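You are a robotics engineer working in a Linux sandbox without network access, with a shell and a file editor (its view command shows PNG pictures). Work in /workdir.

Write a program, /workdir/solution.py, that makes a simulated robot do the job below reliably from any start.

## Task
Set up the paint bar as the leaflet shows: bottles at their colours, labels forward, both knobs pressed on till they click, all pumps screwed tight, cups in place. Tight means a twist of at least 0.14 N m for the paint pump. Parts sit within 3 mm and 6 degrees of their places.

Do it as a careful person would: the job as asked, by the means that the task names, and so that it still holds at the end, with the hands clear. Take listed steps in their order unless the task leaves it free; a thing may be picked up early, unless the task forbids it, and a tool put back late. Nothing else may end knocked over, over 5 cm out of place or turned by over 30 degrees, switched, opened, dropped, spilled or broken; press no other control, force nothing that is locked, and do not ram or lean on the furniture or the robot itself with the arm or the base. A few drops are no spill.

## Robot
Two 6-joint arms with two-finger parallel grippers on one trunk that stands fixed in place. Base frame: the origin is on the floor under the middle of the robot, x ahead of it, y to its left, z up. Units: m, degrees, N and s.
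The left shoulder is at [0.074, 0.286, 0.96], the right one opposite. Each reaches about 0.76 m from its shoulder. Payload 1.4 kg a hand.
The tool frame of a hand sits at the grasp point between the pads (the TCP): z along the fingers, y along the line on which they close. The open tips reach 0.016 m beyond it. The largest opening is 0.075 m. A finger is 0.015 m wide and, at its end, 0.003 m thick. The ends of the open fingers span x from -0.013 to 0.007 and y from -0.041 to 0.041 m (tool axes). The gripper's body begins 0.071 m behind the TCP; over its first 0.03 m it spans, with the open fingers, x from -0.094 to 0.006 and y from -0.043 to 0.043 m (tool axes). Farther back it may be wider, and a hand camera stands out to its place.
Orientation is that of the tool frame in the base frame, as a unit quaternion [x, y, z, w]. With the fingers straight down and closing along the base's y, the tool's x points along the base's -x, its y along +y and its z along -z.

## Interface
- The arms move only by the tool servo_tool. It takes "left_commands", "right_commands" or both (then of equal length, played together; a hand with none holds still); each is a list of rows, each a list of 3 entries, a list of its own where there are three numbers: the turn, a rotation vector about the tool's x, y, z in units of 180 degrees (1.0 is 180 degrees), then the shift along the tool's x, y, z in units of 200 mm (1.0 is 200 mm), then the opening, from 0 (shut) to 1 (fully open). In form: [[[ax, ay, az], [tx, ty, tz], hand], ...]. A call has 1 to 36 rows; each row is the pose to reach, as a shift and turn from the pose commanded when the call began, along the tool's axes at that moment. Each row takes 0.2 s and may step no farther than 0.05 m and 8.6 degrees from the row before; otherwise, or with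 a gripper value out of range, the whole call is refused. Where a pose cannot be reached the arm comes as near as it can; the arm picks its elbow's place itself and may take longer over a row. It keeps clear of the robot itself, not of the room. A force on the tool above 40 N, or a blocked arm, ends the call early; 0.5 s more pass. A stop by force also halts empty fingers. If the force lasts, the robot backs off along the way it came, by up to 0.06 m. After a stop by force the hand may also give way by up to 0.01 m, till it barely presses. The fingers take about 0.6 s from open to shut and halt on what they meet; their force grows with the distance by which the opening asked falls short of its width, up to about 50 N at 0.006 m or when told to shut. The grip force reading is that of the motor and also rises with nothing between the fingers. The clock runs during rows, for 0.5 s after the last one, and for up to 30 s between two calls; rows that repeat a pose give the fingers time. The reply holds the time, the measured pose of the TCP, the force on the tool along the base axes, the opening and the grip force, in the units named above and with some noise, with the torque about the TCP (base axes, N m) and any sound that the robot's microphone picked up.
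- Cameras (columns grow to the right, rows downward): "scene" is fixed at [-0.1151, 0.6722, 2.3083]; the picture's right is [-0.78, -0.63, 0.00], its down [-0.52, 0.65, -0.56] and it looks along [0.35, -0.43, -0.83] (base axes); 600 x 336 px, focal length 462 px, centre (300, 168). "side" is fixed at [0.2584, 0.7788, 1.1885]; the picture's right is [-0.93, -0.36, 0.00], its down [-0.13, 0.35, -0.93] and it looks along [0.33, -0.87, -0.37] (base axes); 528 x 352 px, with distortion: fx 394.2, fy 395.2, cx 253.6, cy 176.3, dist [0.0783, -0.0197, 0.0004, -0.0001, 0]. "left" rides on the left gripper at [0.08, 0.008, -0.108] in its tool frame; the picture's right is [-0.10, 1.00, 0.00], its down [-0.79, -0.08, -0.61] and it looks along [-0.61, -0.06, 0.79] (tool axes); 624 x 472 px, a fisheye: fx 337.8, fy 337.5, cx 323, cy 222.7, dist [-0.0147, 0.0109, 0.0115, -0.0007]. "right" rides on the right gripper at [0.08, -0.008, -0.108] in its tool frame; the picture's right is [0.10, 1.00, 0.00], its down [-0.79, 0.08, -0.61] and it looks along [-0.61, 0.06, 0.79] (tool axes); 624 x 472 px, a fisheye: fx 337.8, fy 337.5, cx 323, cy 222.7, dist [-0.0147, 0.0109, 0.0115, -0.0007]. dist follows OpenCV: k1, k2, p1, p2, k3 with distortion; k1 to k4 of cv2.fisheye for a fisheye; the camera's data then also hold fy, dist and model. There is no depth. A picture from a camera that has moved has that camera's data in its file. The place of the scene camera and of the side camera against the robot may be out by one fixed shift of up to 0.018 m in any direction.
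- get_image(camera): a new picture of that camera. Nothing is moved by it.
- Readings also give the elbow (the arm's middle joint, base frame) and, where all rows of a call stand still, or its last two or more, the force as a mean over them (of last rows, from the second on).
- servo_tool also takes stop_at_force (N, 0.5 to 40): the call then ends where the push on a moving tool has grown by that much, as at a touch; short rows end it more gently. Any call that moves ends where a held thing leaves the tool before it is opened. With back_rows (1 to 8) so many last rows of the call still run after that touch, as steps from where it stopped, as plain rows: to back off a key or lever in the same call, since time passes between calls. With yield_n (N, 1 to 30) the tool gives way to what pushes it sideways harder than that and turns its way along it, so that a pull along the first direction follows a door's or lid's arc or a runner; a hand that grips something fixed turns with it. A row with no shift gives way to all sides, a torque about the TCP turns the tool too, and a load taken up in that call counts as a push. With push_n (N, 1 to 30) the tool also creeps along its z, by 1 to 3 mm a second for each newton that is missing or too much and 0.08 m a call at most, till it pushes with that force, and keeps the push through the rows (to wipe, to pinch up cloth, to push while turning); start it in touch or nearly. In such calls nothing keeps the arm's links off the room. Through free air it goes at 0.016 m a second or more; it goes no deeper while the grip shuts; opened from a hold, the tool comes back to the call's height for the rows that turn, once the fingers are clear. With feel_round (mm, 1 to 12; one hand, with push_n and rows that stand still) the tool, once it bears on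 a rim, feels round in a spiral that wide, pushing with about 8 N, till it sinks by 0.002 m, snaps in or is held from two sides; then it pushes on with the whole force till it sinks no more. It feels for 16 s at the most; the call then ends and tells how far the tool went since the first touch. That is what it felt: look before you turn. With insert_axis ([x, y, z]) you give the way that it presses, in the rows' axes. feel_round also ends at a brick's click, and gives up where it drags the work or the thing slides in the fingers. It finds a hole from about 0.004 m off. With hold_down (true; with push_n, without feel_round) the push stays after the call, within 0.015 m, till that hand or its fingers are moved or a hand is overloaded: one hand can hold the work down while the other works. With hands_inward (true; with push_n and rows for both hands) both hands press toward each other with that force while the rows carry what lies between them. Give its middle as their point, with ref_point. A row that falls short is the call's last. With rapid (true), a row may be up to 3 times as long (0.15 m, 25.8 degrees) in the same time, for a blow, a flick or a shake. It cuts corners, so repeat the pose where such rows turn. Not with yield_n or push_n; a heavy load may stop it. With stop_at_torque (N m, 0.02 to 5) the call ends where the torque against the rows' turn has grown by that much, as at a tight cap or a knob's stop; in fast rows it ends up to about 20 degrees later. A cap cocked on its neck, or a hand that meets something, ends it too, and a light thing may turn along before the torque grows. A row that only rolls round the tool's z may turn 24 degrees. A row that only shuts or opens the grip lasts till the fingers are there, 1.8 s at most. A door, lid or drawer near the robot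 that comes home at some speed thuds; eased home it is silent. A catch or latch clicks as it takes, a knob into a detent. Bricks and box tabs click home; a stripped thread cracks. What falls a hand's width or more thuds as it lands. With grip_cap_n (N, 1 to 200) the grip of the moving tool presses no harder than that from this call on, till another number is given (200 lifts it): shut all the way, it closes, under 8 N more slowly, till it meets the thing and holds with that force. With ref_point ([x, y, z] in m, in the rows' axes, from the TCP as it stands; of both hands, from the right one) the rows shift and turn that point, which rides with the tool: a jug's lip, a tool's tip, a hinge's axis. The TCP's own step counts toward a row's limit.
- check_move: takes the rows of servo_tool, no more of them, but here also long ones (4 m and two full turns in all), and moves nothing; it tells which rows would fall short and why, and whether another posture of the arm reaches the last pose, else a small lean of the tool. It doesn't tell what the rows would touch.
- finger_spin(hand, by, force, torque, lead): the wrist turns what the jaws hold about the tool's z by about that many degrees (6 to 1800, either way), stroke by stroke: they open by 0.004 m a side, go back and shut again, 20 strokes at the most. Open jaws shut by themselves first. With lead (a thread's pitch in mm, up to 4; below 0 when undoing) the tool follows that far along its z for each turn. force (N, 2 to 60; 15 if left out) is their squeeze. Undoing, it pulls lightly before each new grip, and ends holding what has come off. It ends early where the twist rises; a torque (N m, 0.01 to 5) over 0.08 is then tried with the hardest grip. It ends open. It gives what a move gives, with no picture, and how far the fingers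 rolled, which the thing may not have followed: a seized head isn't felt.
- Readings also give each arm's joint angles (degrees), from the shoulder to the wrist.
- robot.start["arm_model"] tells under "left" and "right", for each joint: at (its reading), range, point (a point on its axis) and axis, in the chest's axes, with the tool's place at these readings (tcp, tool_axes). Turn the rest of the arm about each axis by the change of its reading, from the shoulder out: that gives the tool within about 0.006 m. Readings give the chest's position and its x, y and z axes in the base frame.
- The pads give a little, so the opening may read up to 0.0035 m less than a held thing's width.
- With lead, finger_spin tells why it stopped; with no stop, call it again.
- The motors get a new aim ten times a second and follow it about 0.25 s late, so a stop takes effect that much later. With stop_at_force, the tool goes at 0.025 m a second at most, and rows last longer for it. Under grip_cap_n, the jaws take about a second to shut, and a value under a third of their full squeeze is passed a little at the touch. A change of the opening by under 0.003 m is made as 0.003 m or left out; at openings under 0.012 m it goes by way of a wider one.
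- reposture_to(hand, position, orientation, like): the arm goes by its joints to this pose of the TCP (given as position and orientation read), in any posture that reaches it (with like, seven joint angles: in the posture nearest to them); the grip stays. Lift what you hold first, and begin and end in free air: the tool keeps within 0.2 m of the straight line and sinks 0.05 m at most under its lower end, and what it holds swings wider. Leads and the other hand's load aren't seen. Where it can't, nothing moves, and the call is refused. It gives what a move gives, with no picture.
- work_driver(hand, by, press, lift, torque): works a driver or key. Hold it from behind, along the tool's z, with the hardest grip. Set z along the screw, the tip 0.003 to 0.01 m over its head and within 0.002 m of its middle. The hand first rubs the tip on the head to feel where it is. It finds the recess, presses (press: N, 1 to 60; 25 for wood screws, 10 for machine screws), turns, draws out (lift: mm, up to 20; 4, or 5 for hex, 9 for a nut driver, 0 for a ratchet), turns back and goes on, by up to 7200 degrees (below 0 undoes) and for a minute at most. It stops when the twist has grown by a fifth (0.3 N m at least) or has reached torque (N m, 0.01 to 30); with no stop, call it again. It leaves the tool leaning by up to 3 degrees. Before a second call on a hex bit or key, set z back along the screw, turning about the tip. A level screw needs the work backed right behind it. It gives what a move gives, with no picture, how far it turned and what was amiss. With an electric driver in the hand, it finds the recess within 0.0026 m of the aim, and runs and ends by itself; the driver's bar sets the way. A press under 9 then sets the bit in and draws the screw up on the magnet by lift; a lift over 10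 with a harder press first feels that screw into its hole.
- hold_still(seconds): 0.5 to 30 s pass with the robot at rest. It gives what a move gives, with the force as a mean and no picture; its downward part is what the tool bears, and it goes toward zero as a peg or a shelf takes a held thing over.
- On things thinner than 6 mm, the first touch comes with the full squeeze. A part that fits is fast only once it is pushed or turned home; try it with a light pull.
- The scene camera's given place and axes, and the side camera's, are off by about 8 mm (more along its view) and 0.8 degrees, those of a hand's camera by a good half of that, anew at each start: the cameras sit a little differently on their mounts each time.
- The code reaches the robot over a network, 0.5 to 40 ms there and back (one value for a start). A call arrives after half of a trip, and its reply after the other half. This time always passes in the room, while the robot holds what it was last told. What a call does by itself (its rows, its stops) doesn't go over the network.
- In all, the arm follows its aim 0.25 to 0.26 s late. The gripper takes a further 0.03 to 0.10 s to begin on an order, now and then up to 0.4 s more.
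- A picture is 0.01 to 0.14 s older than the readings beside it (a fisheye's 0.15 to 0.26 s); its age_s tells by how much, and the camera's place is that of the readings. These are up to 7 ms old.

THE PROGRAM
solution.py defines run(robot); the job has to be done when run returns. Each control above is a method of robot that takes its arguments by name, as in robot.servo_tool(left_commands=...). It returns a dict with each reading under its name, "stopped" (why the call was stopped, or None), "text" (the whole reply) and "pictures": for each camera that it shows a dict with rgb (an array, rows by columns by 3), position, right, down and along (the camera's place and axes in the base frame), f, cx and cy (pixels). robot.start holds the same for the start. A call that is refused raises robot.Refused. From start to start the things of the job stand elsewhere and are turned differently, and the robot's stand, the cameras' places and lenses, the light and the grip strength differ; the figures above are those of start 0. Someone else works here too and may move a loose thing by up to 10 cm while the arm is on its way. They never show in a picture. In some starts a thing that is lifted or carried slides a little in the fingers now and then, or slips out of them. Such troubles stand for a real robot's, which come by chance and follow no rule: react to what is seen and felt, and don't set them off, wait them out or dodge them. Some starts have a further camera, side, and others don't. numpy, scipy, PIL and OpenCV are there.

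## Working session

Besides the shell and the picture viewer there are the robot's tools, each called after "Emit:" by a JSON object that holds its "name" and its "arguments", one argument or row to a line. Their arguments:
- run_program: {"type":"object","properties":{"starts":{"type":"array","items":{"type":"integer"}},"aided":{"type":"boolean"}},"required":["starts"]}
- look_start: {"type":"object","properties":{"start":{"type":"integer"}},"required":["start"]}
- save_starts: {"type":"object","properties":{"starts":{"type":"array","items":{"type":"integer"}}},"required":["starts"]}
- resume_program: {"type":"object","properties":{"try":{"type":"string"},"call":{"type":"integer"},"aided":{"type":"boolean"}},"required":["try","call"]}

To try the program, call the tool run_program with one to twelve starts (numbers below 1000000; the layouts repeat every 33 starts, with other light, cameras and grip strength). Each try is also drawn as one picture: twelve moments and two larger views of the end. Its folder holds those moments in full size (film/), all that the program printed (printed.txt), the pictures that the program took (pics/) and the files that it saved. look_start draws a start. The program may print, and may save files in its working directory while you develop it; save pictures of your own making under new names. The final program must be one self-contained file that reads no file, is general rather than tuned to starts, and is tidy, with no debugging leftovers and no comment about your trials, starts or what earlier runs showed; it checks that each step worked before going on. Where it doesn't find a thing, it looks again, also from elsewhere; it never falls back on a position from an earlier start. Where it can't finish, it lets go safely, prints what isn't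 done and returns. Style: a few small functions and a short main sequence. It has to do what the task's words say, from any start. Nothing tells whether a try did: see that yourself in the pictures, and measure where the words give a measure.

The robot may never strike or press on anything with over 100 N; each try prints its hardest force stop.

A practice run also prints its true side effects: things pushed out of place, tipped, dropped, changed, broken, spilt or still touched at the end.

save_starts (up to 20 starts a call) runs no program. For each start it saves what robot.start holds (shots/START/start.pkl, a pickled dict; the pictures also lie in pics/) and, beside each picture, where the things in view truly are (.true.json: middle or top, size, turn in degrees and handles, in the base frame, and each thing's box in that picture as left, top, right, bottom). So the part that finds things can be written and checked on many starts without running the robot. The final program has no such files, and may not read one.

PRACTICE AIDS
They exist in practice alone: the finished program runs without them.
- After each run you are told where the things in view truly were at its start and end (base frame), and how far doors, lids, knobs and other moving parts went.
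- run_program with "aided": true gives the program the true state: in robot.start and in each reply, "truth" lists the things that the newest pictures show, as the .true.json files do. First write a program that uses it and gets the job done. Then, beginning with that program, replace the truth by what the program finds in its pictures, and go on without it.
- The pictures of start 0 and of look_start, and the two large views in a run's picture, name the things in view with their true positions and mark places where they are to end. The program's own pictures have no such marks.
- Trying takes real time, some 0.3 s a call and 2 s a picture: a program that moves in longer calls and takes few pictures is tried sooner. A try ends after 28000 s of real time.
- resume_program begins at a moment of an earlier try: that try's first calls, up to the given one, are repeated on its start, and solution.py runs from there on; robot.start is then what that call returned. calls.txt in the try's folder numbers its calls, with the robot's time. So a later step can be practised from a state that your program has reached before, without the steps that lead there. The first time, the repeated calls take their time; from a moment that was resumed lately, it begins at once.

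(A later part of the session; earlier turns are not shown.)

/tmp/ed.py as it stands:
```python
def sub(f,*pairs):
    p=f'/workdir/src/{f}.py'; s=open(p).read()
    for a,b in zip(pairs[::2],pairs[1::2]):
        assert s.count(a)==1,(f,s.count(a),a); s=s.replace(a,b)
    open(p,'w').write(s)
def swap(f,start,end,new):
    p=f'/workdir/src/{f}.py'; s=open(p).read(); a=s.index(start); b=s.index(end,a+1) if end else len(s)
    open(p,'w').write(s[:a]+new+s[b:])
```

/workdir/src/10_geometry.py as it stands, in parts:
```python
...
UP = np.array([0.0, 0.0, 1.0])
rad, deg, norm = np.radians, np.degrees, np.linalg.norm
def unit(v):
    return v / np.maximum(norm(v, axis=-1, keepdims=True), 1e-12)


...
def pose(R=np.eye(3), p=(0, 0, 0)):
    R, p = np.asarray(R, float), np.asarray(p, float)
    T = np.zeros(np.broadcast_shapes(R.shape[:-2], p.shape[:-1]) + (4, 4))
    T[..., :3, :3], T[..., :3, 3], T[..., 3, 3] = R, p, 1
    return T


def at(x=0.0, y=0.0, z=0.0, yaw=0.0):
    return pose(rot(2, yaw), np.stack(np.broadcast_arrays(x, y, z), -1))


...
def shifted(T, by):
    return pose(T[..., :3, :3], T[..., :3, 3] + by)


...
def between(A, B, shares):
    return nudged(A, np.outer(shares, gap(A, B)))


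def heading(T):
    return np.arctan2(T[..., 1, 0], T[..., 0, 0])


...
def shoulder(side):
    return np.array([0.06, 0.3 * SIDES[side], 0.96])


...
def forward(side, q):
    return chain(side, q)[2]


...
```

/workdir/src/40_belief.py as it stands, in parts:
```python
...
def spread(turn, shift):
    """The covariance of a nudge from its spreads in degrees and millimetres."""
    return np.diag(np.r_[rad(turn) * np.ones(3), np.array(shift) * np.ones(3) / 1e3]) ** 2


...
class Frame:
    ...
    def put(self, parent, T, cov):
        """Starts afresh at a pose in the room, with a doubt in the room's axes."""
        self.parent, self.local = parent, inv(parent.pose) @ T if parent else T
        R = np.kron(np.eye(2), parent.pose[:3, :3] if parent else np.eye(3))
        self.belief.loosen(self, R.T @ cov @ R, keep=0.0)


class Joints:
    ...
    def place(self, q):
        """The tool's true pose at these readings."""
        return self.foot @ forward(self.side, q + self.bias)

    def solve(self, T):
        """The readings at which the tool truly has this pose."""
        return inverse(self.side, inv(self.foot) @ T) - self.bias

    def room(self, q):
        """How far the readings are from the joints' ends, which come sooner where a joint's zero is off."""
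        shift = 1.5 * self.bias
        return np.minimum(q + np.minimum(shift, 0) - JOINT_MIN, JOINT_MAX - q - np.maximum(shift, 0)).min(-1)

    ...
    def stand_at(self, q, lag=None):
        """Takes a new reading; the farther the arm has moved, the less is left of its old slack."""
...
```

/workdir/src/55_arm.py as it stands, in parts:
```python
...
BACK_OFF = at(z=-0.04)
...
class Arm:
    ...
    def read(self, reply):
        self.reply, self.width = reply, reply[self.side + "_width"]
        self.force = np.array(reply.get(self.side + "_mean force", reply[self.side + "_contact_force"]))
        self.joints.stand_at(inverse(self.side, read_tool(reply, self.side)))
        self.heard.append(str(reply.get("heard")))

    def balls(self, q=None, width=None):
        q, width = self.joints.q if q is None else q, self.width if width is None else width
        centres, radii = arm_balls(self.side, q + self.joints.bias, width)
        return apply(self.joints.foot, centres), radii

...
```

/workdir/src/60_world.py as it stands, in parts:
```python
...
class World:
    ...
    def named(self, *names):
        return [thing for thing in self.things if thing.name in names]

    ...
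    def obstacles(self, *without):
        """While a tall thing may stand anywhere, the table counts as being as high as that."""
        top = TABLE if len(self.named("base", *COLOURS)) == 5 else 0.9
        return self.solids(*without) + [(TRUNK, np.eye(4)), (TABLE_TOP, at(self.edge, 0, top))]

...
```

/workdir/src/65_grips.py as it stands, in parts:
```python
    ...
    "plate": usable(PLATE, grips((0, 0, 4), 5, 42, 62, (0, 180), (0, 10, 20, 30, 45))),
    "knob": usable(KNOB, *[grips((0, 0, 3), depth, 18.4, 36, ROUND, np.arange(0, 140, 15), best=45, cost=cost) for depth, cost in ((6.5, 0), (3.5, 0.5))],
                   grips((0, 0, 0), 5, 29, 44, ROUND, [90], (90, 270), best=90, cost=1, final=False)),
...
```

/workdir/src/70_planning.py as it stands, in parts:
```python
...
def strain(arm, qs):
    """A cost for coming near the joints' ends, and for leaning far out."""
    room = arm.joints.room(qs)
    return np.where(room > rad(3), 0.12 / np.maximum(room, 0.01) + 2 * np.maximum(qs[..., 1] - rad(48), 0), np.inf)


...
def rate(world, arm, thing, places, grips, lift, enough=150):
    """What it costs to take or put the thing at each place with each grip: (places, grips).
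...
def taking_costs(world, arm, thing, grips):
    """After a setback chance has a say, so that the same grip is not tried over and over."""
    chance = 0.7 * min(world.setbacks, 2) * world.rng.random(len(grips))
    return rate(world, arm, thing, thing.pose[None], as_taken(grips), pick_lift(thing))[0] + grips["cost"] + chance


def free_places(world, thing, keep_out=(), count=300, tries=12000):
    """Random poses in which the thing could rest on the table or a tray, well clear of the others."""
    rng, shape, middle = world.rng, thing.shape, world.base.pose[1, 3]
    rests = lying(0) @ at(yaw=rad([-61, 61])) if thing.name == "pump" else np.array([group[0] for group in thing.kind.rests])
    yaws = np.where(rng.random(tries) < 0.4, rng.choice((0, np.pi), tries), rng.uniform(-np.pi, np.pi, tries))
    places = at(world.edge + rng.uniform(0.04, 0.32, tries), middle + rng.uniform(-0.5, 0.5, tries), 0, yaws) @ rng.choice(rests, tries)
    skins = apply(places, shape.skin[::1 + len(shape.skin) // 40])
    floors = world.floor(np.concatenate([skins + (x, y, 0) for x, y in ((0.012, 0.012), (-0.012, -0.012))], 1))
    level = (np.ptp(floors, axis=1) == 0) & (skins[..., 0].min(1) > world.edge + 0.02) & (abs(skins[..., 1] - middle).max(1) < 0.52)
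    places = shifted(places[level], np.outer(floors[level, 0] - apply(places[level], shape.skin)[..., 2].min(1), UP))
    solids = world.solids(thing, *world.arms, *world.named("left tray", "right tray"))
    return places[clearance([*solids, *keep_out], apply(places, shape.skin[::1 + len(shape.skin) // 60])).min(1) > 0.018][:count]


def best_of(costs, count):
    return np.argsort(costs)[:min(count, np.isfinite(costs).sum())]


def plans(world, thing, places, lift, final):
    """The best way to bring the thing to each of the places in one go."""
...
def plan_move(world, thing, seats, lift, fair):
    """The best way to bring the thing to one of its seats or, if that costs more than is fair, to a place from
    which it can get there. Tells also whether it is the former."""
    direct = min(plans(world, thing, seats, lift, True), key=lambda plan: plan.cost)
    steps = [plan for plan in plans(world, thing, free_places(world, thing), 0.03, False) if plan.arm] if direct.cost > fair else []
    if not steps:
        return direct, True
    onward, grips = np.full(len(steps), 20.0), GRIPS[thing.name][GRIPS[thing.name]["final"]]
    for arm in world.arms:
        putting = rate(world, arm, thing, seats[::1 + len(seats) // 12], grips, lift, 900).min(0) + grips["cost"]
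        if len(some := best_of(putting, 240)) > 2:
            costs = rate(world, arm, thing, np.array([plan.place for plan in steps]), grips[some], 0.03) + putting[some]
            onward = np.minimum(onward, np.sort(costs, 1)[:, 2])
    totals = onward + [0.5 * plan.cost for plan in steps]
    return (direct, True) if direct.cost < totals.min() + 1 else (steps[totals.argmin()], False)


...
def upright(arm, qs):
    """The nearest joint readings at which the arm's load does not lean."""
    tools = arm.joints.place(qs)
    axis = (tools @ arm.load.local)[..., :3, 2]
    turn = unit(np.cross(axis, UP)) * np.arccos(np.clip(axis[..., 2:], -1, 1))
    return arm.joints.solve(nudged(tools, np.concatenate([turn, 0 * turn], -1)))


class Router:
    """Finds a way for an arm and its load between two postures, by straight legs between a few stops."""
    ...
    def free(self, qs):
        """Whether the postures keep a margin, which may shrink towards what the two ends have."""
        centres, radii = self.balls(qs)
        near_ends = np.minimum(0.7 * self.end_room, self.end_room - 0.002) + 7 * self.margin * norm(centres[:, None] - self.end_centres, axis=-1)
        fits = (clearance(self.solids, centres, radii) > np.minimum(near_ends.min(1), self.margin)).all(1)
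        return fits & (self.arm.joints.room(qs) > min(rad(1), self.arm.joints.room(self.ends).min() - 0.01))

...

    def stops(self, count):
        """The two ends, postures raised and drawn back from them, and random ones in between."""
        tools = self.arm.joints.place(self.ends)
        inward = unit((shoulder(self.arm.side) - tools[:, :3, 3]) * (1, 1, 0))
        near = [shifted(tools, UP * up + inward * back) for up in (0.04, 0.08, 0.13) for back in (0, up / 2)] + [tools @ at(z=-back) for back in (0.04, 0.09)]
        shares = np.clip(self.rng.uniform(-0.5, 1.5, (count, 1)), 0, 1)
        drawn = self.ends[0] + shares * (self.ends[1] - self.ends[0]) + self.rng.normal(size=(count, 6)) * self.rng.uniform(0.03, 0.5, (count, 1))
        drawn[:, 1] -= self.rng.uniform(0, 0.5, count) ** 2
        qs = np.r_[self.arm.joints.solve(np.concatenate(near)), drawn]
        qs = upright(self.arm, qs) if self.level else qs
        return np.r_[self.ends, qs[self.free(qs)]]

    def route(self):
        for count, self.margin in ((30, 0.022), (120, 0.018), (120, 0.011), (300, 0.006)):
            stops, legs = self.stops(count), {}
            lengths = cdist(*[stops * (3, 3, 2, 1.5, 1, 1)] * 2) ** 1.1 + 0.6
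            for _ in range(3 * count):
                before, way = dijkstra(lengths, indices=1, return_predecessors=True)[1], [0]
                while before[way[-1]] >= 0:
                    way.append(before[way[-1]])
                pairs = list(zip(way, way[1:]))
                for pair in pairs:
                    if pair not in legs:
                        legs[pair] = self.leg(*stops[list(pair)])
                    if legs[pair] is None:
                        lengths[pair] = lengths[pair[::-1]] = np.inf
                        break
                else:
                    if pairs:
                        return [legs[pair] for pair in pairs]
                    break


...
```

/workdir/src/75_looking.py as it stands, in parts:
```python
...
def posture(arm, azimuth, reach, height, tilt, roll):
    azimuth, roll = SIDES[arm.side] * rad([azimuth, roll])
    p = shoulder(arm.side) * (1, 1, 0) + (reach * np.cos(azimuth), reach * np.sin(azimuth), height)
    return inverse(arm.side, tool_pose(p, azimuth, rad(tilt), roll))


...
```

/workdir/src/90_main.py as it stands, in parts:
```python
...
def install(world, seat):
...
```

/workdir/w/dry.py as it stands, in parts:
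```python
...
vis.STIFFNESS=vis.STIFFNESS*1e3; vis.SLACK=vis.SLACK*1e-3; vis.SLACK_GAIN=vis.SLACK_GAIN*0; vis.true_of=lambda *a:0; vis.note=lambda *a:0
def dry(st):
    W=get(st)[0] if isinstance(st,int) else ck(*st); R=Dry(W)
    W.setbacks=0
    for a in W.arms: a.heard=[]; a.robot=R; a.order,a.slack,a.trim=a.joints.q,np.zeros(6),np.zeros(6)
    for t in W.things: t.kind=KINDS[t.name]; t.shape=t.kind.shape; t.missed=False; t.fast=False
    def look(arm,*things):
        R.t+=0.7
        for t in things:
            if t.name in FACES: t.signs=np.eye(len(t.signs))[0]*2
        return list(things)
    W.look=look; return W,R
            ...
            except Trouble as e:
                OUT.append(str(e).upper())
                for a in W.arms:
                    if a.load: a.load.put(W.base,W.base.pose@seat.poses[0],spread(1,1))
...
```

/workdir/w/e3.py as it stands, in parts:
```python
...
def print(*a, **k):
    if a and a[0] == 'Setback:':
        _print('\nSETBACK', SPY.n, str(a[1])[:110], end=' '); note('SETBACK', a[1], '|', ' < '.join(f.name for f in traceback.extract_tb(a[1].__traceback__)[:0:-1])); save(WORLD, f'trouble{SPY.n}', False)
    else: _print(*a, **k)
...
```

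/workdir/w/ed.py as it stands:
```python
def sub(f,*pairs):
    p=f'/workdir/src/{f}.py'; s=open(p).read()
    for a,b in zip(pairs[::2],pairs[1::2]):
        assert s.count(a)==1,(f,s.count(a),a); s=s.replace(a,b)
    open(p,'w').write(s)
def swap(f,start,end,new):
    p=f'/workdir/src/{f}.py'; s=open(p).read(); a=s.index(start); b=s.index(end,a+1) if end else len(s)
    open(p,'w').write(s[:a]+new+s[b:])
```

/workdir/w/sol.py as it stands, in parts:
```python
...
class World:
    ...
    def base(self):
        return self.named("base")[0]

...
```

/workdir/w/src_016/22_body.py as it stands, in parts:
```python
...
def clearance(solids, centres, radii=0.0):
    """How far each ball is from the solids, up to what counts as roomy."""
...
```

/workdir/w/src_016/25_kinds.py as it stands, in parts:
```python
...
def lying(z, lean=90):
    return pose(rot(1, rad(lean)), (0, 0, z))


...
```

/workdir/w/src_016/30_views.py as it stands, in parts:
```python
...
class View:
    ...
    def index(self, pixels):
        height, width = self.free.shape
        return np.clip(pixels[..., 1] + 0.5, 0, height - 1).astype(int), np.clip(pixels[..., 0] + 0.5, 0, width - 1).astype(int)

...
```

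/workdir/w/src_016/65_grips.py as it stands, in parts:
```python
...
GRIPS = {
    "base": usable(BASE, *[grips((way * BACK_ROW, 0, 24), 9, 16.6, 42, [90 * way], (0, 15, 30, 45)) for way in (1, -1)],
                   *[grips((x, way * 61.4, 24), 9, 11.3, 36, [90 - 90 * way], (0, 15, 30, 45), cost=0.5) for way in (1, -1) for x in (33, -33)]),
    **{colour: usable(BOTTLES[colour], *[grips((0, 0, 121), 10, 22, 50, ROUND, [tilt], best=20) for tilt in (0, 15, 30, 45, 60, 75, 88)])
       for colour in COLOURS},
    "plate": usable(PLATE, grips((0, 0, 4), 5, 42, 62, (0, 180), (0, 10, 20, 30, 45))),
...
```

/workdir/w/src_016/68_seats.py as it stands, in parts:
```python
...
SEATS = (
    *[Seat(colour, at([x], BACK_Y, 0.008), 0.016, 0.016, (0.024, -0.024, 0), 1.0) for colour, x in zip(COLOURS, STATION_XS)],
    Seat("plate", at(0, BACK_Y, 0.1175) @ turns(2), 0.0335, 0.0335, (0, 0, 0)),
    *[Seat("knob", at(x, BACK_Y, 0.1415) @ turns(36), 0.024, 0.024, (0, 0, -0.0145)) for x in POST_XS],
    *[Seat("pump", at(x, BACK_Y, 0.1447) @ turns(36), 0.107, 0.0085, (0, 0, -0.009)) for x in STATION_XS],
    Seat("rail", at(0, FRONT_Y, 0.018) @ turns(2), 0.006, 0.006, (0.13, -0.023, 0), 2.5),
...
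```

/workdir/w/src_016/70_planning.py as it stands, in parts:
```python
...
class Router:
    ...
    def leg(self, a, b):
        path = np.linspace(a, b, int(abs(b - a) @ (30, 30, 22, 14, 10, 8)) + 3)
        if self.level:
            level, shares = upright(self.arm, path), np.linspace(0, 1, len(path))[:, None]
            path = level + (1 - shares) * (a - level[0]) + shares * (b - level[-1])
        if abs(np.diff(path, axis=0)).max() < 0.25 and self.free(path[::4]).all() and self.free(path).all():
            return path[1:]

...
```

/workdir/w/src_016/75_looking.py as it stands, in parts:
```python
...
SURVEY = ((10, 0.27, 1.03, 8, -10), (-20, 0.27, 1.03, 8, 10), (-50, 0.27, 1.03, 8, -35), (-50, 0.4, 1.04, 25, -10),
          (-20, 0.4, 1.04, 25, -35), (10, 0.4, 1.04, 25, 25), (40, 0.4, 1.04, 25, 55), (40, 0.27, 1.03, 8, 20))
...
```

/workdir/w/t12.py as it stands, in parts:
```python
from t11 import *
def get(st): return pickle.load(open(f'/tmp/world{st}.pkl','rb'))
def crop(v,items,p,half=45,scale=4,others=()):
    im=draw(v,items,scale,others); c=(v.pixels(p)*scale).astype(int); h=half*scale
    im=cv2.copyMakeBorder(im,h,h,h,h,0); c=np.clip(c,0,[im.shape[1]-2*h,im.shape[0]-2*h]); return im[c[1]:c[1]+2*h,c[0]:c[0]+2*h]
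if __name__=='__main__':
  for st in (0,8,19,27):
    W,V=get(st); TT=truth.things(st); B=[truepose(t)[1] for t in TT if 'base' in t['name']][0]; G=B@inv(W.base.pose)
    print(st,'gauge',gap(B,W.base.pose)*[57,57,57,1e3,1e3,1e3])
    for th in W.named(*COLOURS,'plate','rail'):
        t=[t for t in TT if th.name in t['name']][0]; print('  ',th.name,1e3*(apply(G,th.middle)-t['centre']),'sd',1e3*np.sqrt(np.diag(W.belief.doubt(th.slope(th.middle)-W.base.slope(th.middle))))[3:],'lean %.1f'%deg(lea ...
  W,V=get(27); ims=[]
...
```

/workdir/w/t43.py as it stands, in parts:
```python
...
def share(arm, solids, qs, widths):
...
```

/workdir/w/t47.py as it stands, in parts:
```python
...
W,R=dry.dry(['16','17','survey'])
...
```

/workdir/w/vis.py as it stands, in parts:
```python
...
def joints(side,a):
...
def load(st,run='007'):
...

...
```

```bash
cd /workdir/w; cat >> t47.py <<'E'
P=free_places(W,th); lie=abs(P[:,2,2])<0.5; print(len(P),lie.sum())
steps=plans(W,th,P,0.03,False); sc=np.array([p.cost for p in steps]); print('steps',np.isfinite(sc).sum())
for a in W.arms:
    putting=rate(W,a,th,seats[::4],G,0.036,900).min(0)+G['cost']
    for name,some in (('240',best_of(putting,240)),('all',best_of(putting,9999))):
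        c=np.sort(rate(W,a,th,P,G[some],0.03)+putting[some],1)
        print(a.side,name,len(some),'lying ok',(c[lie,0]<7).sum(),(c[lie,2]<7).sum(),'with step',((c[:,0]<7)&np.isfinite(sc)).sum(),((c[:,2]<7)&np.isfinite(sc)).sum(),'min',c[lie,0].min().round(1))
print([ (deg(np.arctan2(p[1,2],p[0,2])).round(),) for p in P[np.isfinite(sc)]][:40]); print(P[:,:2,3].min(0),P[:,:2,3].max(0))
t=taking_costs(W,a,th,GRIPS['knob']); g=GRIPS['knob'][best_of(t,30)]; print(np.sort(t)[:30], g['width']*1e3)
E
python t47.py | sed 's/np.float64//g' | tail -n +6
```

```text
300 152
steps 19
left 240 240 lying ok 9 7 with step 0 0 min 2.6
left all 270 lying ok 9 7 with step 0 0 min 2.6
right 240 240 lying ok 4 0 with step 0 0 min 3.0
right all 414 lying ok 9 2 with step 0 0 min 3.0
[((0.0),), ((95.0),), ((180.0),), ((0.0),), ((-152.0),), ((-80.0),), ((180.0),), ((-61.0),), ((-50.0),), ((0.0),), ((-132.0),), ((-119.0),), ((-49.0),), ((43.0),), ((180.0),), ((-55.0),), ((-73.0),), ((0.0),), ((0.0),)]
[ 0.37 -0.53] [0.63 0.47]
[ 4.02  5.75  9.21 11.15 12.06 12.1    inf   inf   inf   inf   inf   inf   inf   inf   inf   inf   inf   inf   inf   inf   inf   inf   inf   inf   inf   inf   inf   inf
   inf   inf] [18.4 18.4 29.  18.4 18.4 18.4]
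```

```bash
cd /workdir/w; python - <<'E'
from ed import *
sub('70_planning','count=300, tries=12000','count=1500, tries=15000',
'''    rests = lying(0) @ at(yaw=rad([-61, 61])) if thing.name == "pump" else np.array([group[0] for group in thing.kind.rests])
''','''    rests = np.array([group[0] for group in thing.kind.rests])
    if thing.name == "pump":
        roll = np.arctan2(thing.pose[2, 1], -thing.pose[2, 0])
        rests = lying(0) @ at(yaw=np.r_[rad([-61, 61]), np.sign(roll) * np.clip(abs(roll), rad(61), rad(120))])
''',
'rng.random(tries) < 0.4','rng.random(tries) < 0.25',
'if plan.arm] if direct.cost > fair else []\n','if plan.arm] if direct.cost > fair else []\n    steps = sorted(steps, key=lambda plan: plan.cost > 7)[:300]\n')
sub('65_grips','np.arange(0, 140, 15), best=45','np.arange(0, 140, 10), best=45')
E
cat >> dry.py <<'E'
E
python - <<'E'
s=open('/workdir/w/dry.py').read()
s=s.replace("                OUT.append(str(e).upper())\n","                OUT.append(str(e).upper()); import traceback; OUT.append('<'.join(f.name for f in traceback.extract_tb(e.__traceback__)[:0:-1])); l,W.look=W.look,None; rb=[a.robot for a in W.arms]; [setattr(a,'robot',None) for a in W.arms]; pickle.dump(W,open(f'/tmp/dry{len(OUT)}.pkl','wb')) if 0 else None; W.look=l; [setattr(a,'robot',R) for a in W.arms]\n                if HOOK: HOOK[0](W,e)\n")
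s=s.replace("def dry(st):","HOOK=[]\ndef dry(st):")
open('/workdir/w/dry.py','w').write(s)
E
timeout 400 python dry.py 16:17:survey 3 8 > /tmp/o1 2>&1 & timeout 400 python dry.py 16:4:survey 19 13; wait; cat /tmp/o1
```

```text
16:4:survey ba:l1.3/t29/w16 wh:l1.7/t44/w22 ye:l1.4/t30/w22 re:l2.1/t60/w22 re:r1.5/t30/w22 bl:l1.5/t29/w22 pl:r2.2/t19/w42 kn:l2.7/t48/w18 kn:l0.8/t15/w0 kn:r3.1/t6/w18 kn:r11.3/t22/w18 kn:r0.8/t15/w0 pu:r4.2/t17/w12 pu:l2.9/t40/w33 (l130) (l190) (l160) (l200) (l160) pu:r3.2/t19/w6 pu:r2.4/t20/w33 (r120) (l140) (l200) (l160) (l200) pu:r3.2/t41/w12 pu:r3.6/t13/w33 (r130) (r150) (l110) (l150) (r130) (r150) pu:r7.0/t55/w6 pu:r4.4/t13/w33 (r150) (r180) (r160) (r180) (r180) ra:l3.7/t45/w32 cu:l2.0/t30/w38 cu:l2.3/t46/w38 cu:l2.2/t29/w38 cu:l2.4/t14/w38 | sim 1603 s, 811 calls, cpu 52
19 ra:l2.0/t15/w6 ba:r0.9/t0/w16 wh:l1.9/t45/w22 ye:l1.5/t30/w22 re:l1.7/t44/w22 bl:l1.9/t45/w22 pl:r1.9/t20/w42 kn:r1.7/t40/w18 kn:l0.9/t15/w0 kn:r2.8/t20/w29 kn:r3.0/t29/w18 kn:r0.8/t10/w0 pu:r2.8/t20/w33 pu:r3.1/t20/w33 (l90) (l150) (r130) (r140) (l130) (l150) pu:r3.2/t42/w6 pu:l3.6/t41/w33 (r110) (r90) (r90) (r80) (r100) (r90) (r90) (l70) pu:r4.5/t9/w6 pu:r3.0/t20/w33 (r120) (r90) (r110) (r70) (r110) (r70) (r100) (r70) pu:r4.2/t29/w6 pu:r2.7/t33/w6 pu:r2.3/t31/w12 pu:r2.2/t35/w12 pu:r2.2/t35/w12 THERE IS NO WAY TO SEAT THE PUMP fetch<install ra:l3.3/t29/w6 THE LEFT ARM FINDS NO FREE WAY travel<insert<install cu:l2.5/t45/w38 cu:l2.2/t45/w38 cu:l2.2/t30/w38 cu:l2.1/t30/w38 | sim 1447 s, 786 calls, cpu 67
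13 ba:l0.7/t0/w16 wh:l1.8/t45/w22 ye:l1.9/t29/w22 re:l3.9/t59/w22 bl:l1.9/t29/w22 pl:l2.9/t30/w42 kn:r3.2/t9/w29 kn:r4.1/t20/w18 kn:l0.8/t10/w0 kn:r13.8/t49/w18 kn:l1.4/t49/w18 kn:l0.9/t15/w0 pu:l2.4/t60/w33 (l140) (l190) (l170) (l190) (l170) pu:r3.0/t18/w21 pu:r2.6/t20/w33 (l210) (l210) (l170) (l190) pu:r3.4/t29/w6 pu:r2.7/t10/w33 (l230) (l200) (l160) (l200) pu:r12.9/t58/w6 pu:r2.9/t41/w33 (l180) (l190) (l160) (l200) ra:l3.7/t29/w6 cu:l1.8/t30/w38 THE LEFT ARM FINDS NO FREE WAY travel<insert<install cu:l2.3/t46/w38 cu:l2.7/t45/w38 cu:l2.7/t30/w38 | sim 1456 s, 734 calls, cpu 49
16:17:survey ba:r1.3/t29/w16 wh:l1.7/t45/w22 ye:l1.4/t30/w22 re:l2.1/t60/w22 bl:l1.7/t45/w22 pl:r1.7/t19/w42 kn:r1.7/t42/w18 kn:l0.8/t15/w0 kn:r5.4/t23/w18 kn:r4.6/t14/w18 kn:r0.8/t15/w0 pu:r1.9/t40/w33 (l140) (l190) (l160) (l190) (l170) pu:r1.9/t39/w33 (l120) (l160) (r120) (r140) (l130) (l160) pu:r3.0/t30/w33 (r170) (r180) (r180) (r170) NO PUMP IS TO BE SEEN handiest<install ra:l2.9/t44/w32 cu:l2.1/t45/w38 cu:l2.1/t45/w38 cu:l2.5/t45/w38 cu:l2.4/t15/w38 | sim 1183 s, 602 calls, cpu 18
3 ra:r3.1/t29/w6 ba:r1.7/t29/w11 wh:l2.3/t59/w22 wh:l1.5/t29/w22 ye:l1.5/t30/w22 re:l3.1/t75/w22 re:l1.7/t44/w22 bl:l2.4/t59/w22 pl:r2.1/t20/w42 kn:r12.2/t39/w18 kn:l0.9/t25/w0 kn:r13.2/t36/w18 kn:l3.7/t0/w18 kn:r0.9/t15/w0 pu:r3.6/t33/w33 pu:r3.0/t20/w33 (r110) (l90) (r90) (l90) (r90) (l90) (r80) (l100) pu:r2.3/t19/w33 (r110) (r140) (l80) (r140) (r140) (l80) (r140) pu:r4.8/t29/w6 pu:r2.6/t10/w33 (r150) (r40) (r150) (r150) (r70) (r160) pu:r8.3/t52/w6 pu:l3.6/t14/w33 (r120) (r60) (r120) (r60) (r120) (r70) (r110) (r60) ra:r3.4/t29/w6 THE RIGHT ARM FINDS NO FREE WAY travel<insert<install cu:l2.6/t46/w38 cu:l2.1/t46/w38 cu:l2.0/t45/w38 cu:l2.0/t45/w38 | sim 1694 s, 888 calls, cpu 57
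8 ra:l1.7/t30/w46 ba:r0.9/t0/w16 wh:l1.8/t44/w22 ye:l1.4/t30/w22 re:l2.9/t60/w22 bl:l1.9/t44/w22 pl:r1.7/t10/w42 kn:r2.6/t13/w18 kn:l0.9/t15/w0 kn:r2.7/t46/w18 kn:r0.8/t10/w0 pu:r1.9/t30/w33 (l130) (l150) (r130) (r140) (l130) (l150) pu:r3.2/t16/w21 pu:r3.1/t21/w33 (r100) (l70) (r110) (r90) (r90) (l70) (r110) (r90) pu:r11.6/t52/w18 pu:l3.8/t12/w33 (r190) (r200) (r160) (r200) pu:r5.4/t54/w6 pu:r2.2/t50/w33 (r100) (r160) (r190) (r160) (r200) ra:l3.0/t44/w32 cu:l2.5/t45/w38 cu:l2.1/t45/w38 cu:l2.1/t29/w38 cu:l2.1/t30/w38 | sim 1521 s, 789 calls, cpu 37
```

```bash
cd /workdir/w; cat > t48.py <<'E'
from dry import *
import dry
from t43 import share
_R=Router.route
def route(s):
    r=_R(s)
    if r is None:
        W=dry.WW; a=s.arm; names=[t.name for t in W.things if t is not a.load]+['arm','trunk','table']; c,rad_=s.balls(s.ends)
        print('no way; load',a.load and a.load.name,'ends',deg(s.ends),'room',deg(a.joints.room(s.ends)))
        for e in (0,1):
            d=[(clearance([x],c[e],rad_).min(),n,clearance([x],c[e],rad_).argmin()) for x,n in zip(s.solids,names)]; print('  ',[(round(1e3*x,1),n,int(k)) for x,n,k in sorted(d)[:3]])
        print('   stops',len(s.stops(300)))
        sys.exit()
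    return r
Router.route=route
st=sys.argv[1]; W,R=dry.dry(int(st)); dry.WW=W
for seat in SEATS:
    if seat.name=='pump' or seat.name=='knob':
        t=[t for t in W.named(seat.name) if not t.parent][0]; t.put(W.base,W.base.pose@seat.poses[0],spread(1,1)); t.fast=True
    else: install(W,seat)
print('fine')
E
for s in 3 19 13; do python t48.py $s | sed 's/np.float64//g'; done
```

```text
fine
fine
no way; load None ends [[ -9.86  23.44  93.6   56.88  28.32  78.3 ]
 [  9.08  34.93 103.07  11.58   3.21   7.02]] room [30.24 56.58]
   [((-2.1), 'pump', 25), ((7.3), 'yellow', 25), ((24.0), 'plate', 25)]
   [((20.5), 'plate', 50), ((27.2), 'rail', 0), ((30.5), 'knob', 63)]
   stops 210
```

```bash
cd /workdir/w; python - <<'E'
s=open('t48.py').read(); s=s[:s.index("for seat in SEATS:")].replace("        sys.exit()\n","        sys.exit()\n")+'''for seat in SEATS:
    try: install(W,seat)
    except Trouble as e:
        print(e); t=[t for t in W.named(seat.name) if not t.parent][0]
        if 'seat' in str(e):
            G=GRIPS['pump'][GRIPS['pump']['final']]; tilt=deg(np.arccos(-G['pose'][:,2,2])).round(); print('seat',(W.base.pose@seat.poses[0])[:3,3])
            for a in W.arms:
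                p=rate(W,a,t,(W.base.pose@seat.poses)[::4],G,0.119,900).min(0); print(a.side,[(int(x),round(p[tilt==x].min(),1),int(np.isfinite(p[tilt==x]).sum())) for x in np.unique(tilt)])
        t.put(W.base,W.base.pose@seat.poses[0],spread(1,1)); t.fast=True
print('fine')
'''
open('t48.py','w').write(s)
E
(for s in 3 13; do python t48.py $s | sed 's/np.float64//g'; done > /tmp/o1 2>&1) & python t48.py 19 | sed 's/np.float64//g'; wait; cat /tmp/o1
```

```text
there is no way to seat the pump
seat [ 0.43 -0.19  0.88]
left [(0, (inf), 0), (10, (inf), 0), (20, (inf), 0), (30, (inf), 0), (40, (inf), 0), (50, (1.7), 18), (60, (0.9), 33), (70, (0.8), 50), (80, (0.8), 49), (90, (2.7), 22), (100, (inf), 0), (110, (inf), 0), (120, (inf), 0)]
right [(0, (inf), 0), (10, (1.6), 52), (20, (0.9), 54), (30, (0.7), 53), (40, (0.7), 63), (50, (0.7), 74), (60, (0.8), 71), (70, (1.1), 67), (80, (2.2), 19), (90, (inf), 0), (100, (inf), 0), (110, (inf), 0), (120, (inf), 0)]
no way; load rail ends [[ 11.63  25.25 122.62   3.27   3.93  12.67]
 [-47.24  38.63  96.24  22.3   18.37  40.85]] room [37.38 63.76]
   [((30.1), 'table', 90), ((35.8), 'left tray', 96), ((40.0), 'arm', 0)]
   [((9.3), 'plate', 56), ((11.9), 'red', 85), ((11.9), 'white', 82)]
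   stops 148
no way; load rail ends [[-36.5   46.7   83.88  25.45 -17.84 -33.86]
 [ 21.03  30.47 109.39  28.98 -29.01 -66.71]] room [59.08 50.61]
   [((30.1), 'table', 88), ((40.0), 'arm', 0), ((40.0), 'base', 0)]
   [((9.3), 'plate', 50), ((11.9), 'yellow', 112), ((11.9), 'blue', 115)]
   stops 113
no way; load cup ends [[ 56.09  44.1   93.69  43.08  29.13 -83.45]
 [-55.96  37.64 102.68  41.77 -30.68  83.1 ]] room [34.55 33.43]
   [((30.0), 'left tray', 85), ((36.0), 'table', 85), ((37.4), 'cup', 78)]
   [((12.0), 'rail', 88), ((14.8), 'blue', 0), ((22.0), 'base', 88)]
   stops 106
```

```bash
cd /workdir/w; python - <<'E'
s=open('t48.py').read()
s=s.replace("        print('   stops',len(s.stops(300)))\n","""        st=s.stops(120); n=len(st); print('   stops',n)
        def why(a,b):
            path = np.linspace(a, b, int(abs(b - a) @ (30, 30, 22, 14, 10, 8)) + 3)
            level, shares = upright(s.arm, path), np.linspace(0, 1, len(path))[:, None]
            path = level + (1 - shares) * (a - level[0]) + shares * (b - level[-1])
            if abs(np.diff(path, axis=0)).max() >= 0.25: return 'jump'
            f=s.free(path)
            if f.all(): return 'ok'
            q=path[~f][0]; c,r=s.balls(q[None]); d=[(clearance([x],c[0],r).min(),n,clearance([x],c[0],r).argmin()) for x,n in zip(s.solids,names)]
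            return 'room' if s.arm.joints.room(q)<rad(1) else '%s%d'%min(d)[1:]
        from collections import Counter
        for e in (0,1): print('   end',e,Counter(why(st[e],b) for b in st[2:]).most_common(6),[why(st[e],b) for b in st[2:18]])
        print(Counter(why(*st[np.random.choice(n,2)]) for _ in range(200)).most_common(5))
""")
open('t48.py','w').write(s)
E
(python t48.py 13 | tail -n 4 > /tmp/o1 2>&1) & python t48.py 3 | tail -n 4; wait; cat /tmp/o1
```

```text
   stops 65
   end 0 [('ok', 33), ('rack56', 9), ('rack20', 6), ('rack19', 5), ('rack16', 3), ('rack17', 2)] ['ok', 'rack56', 'ok', 'rack20', 'ok', 'rack19', 'ok', 'rack19', 'ok', 'rack16', 'ok', 'rack16', 'ok', 'rack20', 'ok', 'rack19']
   end 1 [('white110', 31), ('ok', 15), ('white91', 11), ('base80', 3), ('plate50', 2), ('blue96', 1)] ['white110', 'ok', 'white110', 'ok', 'white110', 'ok', 'white110', 'ok', 'white110', 'blue96', 'white110', 'ok', 'white110', 'ok', 'white110', 'ok']
[('ok', 86), ('rack87', 8), ('white91', 6), ('rack8', 5), ('rack106', 5)]
   stops 58
   end 0 [('ok', 25), ('cup24', 4), ('cup86', 4), ('room', 3), ('cup78', 3), ('base90', 2)] ['ok', 'cup24', 'ok', 'base78', 'ok', 'room', 'ok', 'plate46', 'ok', 'room', 'ok', 'plate42', 'ok', 'cup24', 'ok', 'base27']
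   end 1 [('blue0', 29), ('ok', 21), ('rail88', 3), ('plate0', 1), ('blue101', 1), ('trunk52', 1)] ['blue0', 'ok', 'blue0', 'ok', 'blue0', 'ok', 'blue0', 'ok', 'blue0', 'ok', 'blue0', 'ok', 'blue0', 'ok', 'blue0', 'ok']
[('ok', 98), ('room', 26), ('knob68', 6), ('jump', 5), ('plate46', 5)]
```

```bash
cd /workdir/w; python - <<'E'
from ed import *
swap('70_planning','    def stops(self, count):','    def route(self):','''    def stops(self, count):
        """The two ends, postures raised and drawn back from them, and such postures at random in between."""
        def raised(qs, up, back):
            tools = self.arm.joints.place(qs)
            inward = unit((shoulder(self.arm.side) - tools[:, :3, 3]) * (1, 1, 0))
            return shifted(tools, UP * up + inward * back)

        near = [raised(self.ends, up, back) for up in (0.04, 0.08, 0.13) for back in (0, up / 2)]
        near += [self.arm.joints.place(self.ends) @ at(z=-back) for back in (0.04, 0.09)]
        shares, scatter, up, back = self.rng.uniform((-0.3, 0.02, -0.05, -0.05), (1.3, 0.6, 0.28, 0.15), (count, 1, 4)).transpose(2, 0, 1)
        drawn = self.ends[0] + shares.clip(0, 1) * (self.ends[1] - self.ends[0]) + self.rng.normal(size=(count, 6)) * scatter ** 2
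        qs = self.arm.joints.solve(np.concatenate([*near, raised(drawn, up.clip(0), back.clip(0))]))
        qs = upright(self.arm, qs) if self.level else qs
        return np.r_[self.ends, qs[self.free(qs)]]

''')
E
cat > t49.py <<'E'
from dry import *
import dry
W,R=dry.dry(19); _pm=plan_move
def pm(world,thing,seats,lift,fair):
    p,f=_pm(world,thing,seats,lift,fair)
    if thing.name=='pump' and seats[0][1,3]<-0.17:
        G=GRIPS['pump'][GRIPS['pump']['final']]; tilt=deg(np.arccos(-G['pose'][:,2,2])).round(); P=free_places(W,thing)[:300]
        print('pump',thing.pose[:3,3],thing.pose[:3,2],'plan %.1f'%p.cost,f,len(P),P[:,:2,3].min(0),P[:,:2,3].max(0),np.histogram(P[:,1,3],np.arange(-.6,.5,.1))[0])
        for a in W.arms:
            putting=rate(W,a,thing,seats[::4],G,lift,900).min(0)+G['cost']
            for some in (best_of(putting,240),best_of(putting,9999)):
                c=np.sort(rate(W,a,thing,P,G[some],0.03)+putting[some],1); print('  ',a.side,len(some),np.unique(tilt[some]),(c[:,0]<7).sum(),(c[:,2]<7).sum(),(c[:,2]<12).sum())
        sys.exit()
    return p,f
vis.plan_move=pm
for seat in SEATS: install(W,seat)
E
(timeout 500 python dry.py 3 13 > /tmp/o1 2>&1) & python t49.py; wait; cat /tmp/o1 | sed 's/ ([lr][0-9]*)//g'
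```

```text
pump [ 0.69 -0.46  0.76] [ 0.93 -0.29 -0.25] plan 4.2 False 300 [ 0.39 -0.59] [0.63 0.3 ] [ 9 56 38 16 47 57 21 23 33  0]
   left 172 [50. 60. 70. 80. 90.] 13 8 10
   left 172 [50. 60. 70. 80. 90.] 13 8 10
   right 240 [10. 20. 30. 40. 50. 60. 70.] 39 22 28
   right 453 [10. 20. 30. 40. 50. 60. 70. 80.] 75 50 57
3 ra:r3.1/t29/w6 ba:r1.7/t29/w11 wh:l2.2/t59/w22 wh:l1.5/t29/w22 ye:l1.5/t30/w22 re:l3.1/t75/w22 re:l1.7/t44/w22 bl:l2.4/t59/w22 pl:r2.1/t20/w42 kn:r12.2/t39/w18 kn:l0.9/t25/w0 kn:r11.2/t36/w18 kn:l3.5/t10/w18 kn:r0.9/t15/w0 pu:r3.3/t36/w33 pu:r3.4/t21/w33 pu:r2.3/t19/w33 THE RIGHT ARM FINDS NO FREE WAY travel<insert<install pu:r5.0/t66/w6 pu:l3.9/t11/w33 THERE IS NO WAY TO TURN THE PUMP turn_once<turn_once<screw_on<install pu:r9.7/t52/w6 pu:l3.8/t14/w33 ra:r3.4/t29/w6 THE RIGHT ARM FINDS NO FREE WAY travel<insert<install cu:l2.6/t46/w38 cu:l2.1/t46/w38 cu:l2.0/t45/w38 cu:l2.0/t45/w38 | sim 1362 s, 732 calls, cpu 56
13 ba:l0.7/t0/w16 wh:l1.8/t45/w22 ye:l1.9/t29/w22 re:l3.9/t59/w22 bl:l1.9/t29/w22 pl:l2.9/t30/w42 kn:r3.1/t9/w29 kn:r5.0/t0/w18 kn:l0.8/t10/w0 kn:l6.5/t50/w29 kn:r2.5/t39/w18 kn:l0.9/t15/w0 pu:l2.4/t60/w33 pu:r2.9/t15/w21 pu:r2.5/t20/w33 pu:r3.4/t29/w6 pu:r2.7/t10/w33 pu:r12.2/t58/w6 pu:r2.7/t41/w33 ra:l3.7/t29/w6 cu:l1.8/t30/w38 cu:l2.3/t46/w38 cu:l2.7/t45/w38 cu:l2.7/t30/w38 | sim 1490 s, 746 calls, cpu 43
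```

```bash
cd /workdir/w; cat > t50.py <<'E'
from dry import *
import dry,copy
from t43 import share
from collections import Counter
W,R=dry.dry(int(sys.argv[1])); _R=Router.route
def route(s):
    r=_R(s)
    if r is None:
        a=s.arm; names=[t.name for t in W.things if t is not a.load]+['arm','trunk','table']; c,rad_=s.balls(s.ends)
        print('no way; load',a.load and a.load.name,'ends',deg(s.ends).round(),a.joints.place(s.ends)[:,:3,3])
        for e in (0,1):
            d=[(clearance([x],c[e],rad_).min(),n,clearance([x],c[e],rad_).argmin()) for x,n in zip(s.solids,names)]; print('  ',[(round(1e3*x,1),n,int(k)) for x,n,k in sorted(d)[:3]])
        st=s.stops(200); A=np.array([[i<j and s.leg(st[i],st[j]) is not None for j in range(len(st))] for i in range(len(st))]); from scipy.sparse.csgraph import connected_components as cc
        l=cc(A,directed=False)[1]; print('  stops',len(st),'comp',l[:2],np.bincount(l),'deg',A[0].sum(),A[1].sum())
    return r
Router.route=route
_ps=plan_stroke
def ps(world,th,G,way,lift):
    p=_ps(world,th,G,way,lift)
    if not p.arm:
        print('stroke',th.pose[:3,3],deg(heading(th.pose)),[(t.pose[1,3].round(2),deg(heading(t.pose)).round()) for t in W.named('pump') if t.parent])
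        names=[t.name for t in W.things if t is not th]+['trunk','table']; S=W.obstacles(th,*W.arms)
        for a in W.arms:
            T=th.pose@G['pose']; qs=a.joints.solve(np.stack([T,T@BACK_OFF,shifted(T,UP*lift)],1)); st=strain(a,qs).max(1); ok=np.isfinite(st)
            if ok.any():
                sh=np.array([share(a,[x],qs[ok],np.full((ok.sum(),3),0.047)).min(1) for x in S]); print('  ',a.side,[(round(x,1),names[k][:3],round(y,1)) for x,k,y in zip(st[ok],sh.argmin(0),sh.min(0))][:12])
    return p
vis.plan_stroke=ps
for seat in SEATS:
    try: install(W,seat)
    except Trouble as e:
        print(e)
        for a in W.arms:
            if a.load: a.load.put(W.base,W.base.pose@seat.poses[0],spread(1,1))
            a.load=None; a.joints.stand_at(posture(a,*SURVEY[-1])); a.order=a.joints.q; R.st[a.side][0]=forward(a.side,a.order)
E
timeout 550 python t50.py 3 | sed 's/np.float64//g'
```

```text
no way; load pump ends [[  1.  40. 105.  37.  19. -92.]
 [ 44.  15. 104.   4.  49.  25.]] [[ 0.43 -0.39  0.78]
 [ 0.48 -0.05  1.01]]
   [((2.9), 'rack', 82), ((9.5), 'right tray', 103), ((16.1), 'table', 103)]
   [((12.2), 'yellow', 79), ((30.7), 'plate', 79), ((40.0), 'arm', 0)]
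  stops 166 comp [0 1] [  4 162] deg 3 111
the right arm finds no free way
stroke [ 0.48 -0.11  0.88] -10.284765179883447 [((-0.05), (-90.0)), ((0.02), (60.0)), ((-0.11), (-10.0))]
   left [((1.5), 'pum', (-0.8))]
   right [((0.4), 'pum', (0.1)), ((0.2), 'pum', (-0.1)), ((0.1), 'pum', (0.2)), ((0.4), 'pum', (0.2)), ((0.2), 'pum', (0.3)), ((0.1), 'pum', (0.4)), ((0.2), 'pum', (0.2)), ((0.1), 'pum', (0.4)), ((0.3), 'pum', (-0.3)), ((0.2), 'pum', (-0.8)), ((0.5), 'pum', (0.1)), ((0.2), 'pum', (-0.3))]
there is no way to turn the pump
no way; load pump ends [[ -30.   75.   45.   26.  -43. -106.]
 [  56.   73.   45.   28.   41.  -31.]] [[ 0.67 -0.56  0.78]
 [ 0.49  0.12  0.8 ]]
   [((6.1), 'rack', 107), ((24.1), 'table', 0), ((24.8), 'rail', 9)]
   [((29.8), 'left tray', 109), ((31.4), 'cup', 130), ((34.8), 'plate', 50)]
  stops 98 comp [0 0] [97  1] deg 4 32
the right arm finds no free way
no way; load rail ends [[-36.  47.  84.  25. -18. -34.]
 [ 21.  30. 109.  29. -29. -67.]] [[ 0.48 -0.58  0.79]
 [ 0.41 -0.12  0.8 ]]
   [((30.1), 'table', 88), ((40.0), 'arm', 0), ((40.0), 'base', 0)]
   [((9.3), 'plate', 50), ((11.9), 'blue', 115), ((11.9), 'red', 113)]
  stops 152 comp [0 0] [151   1] deg 63 41
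the right arm finds no free way
```

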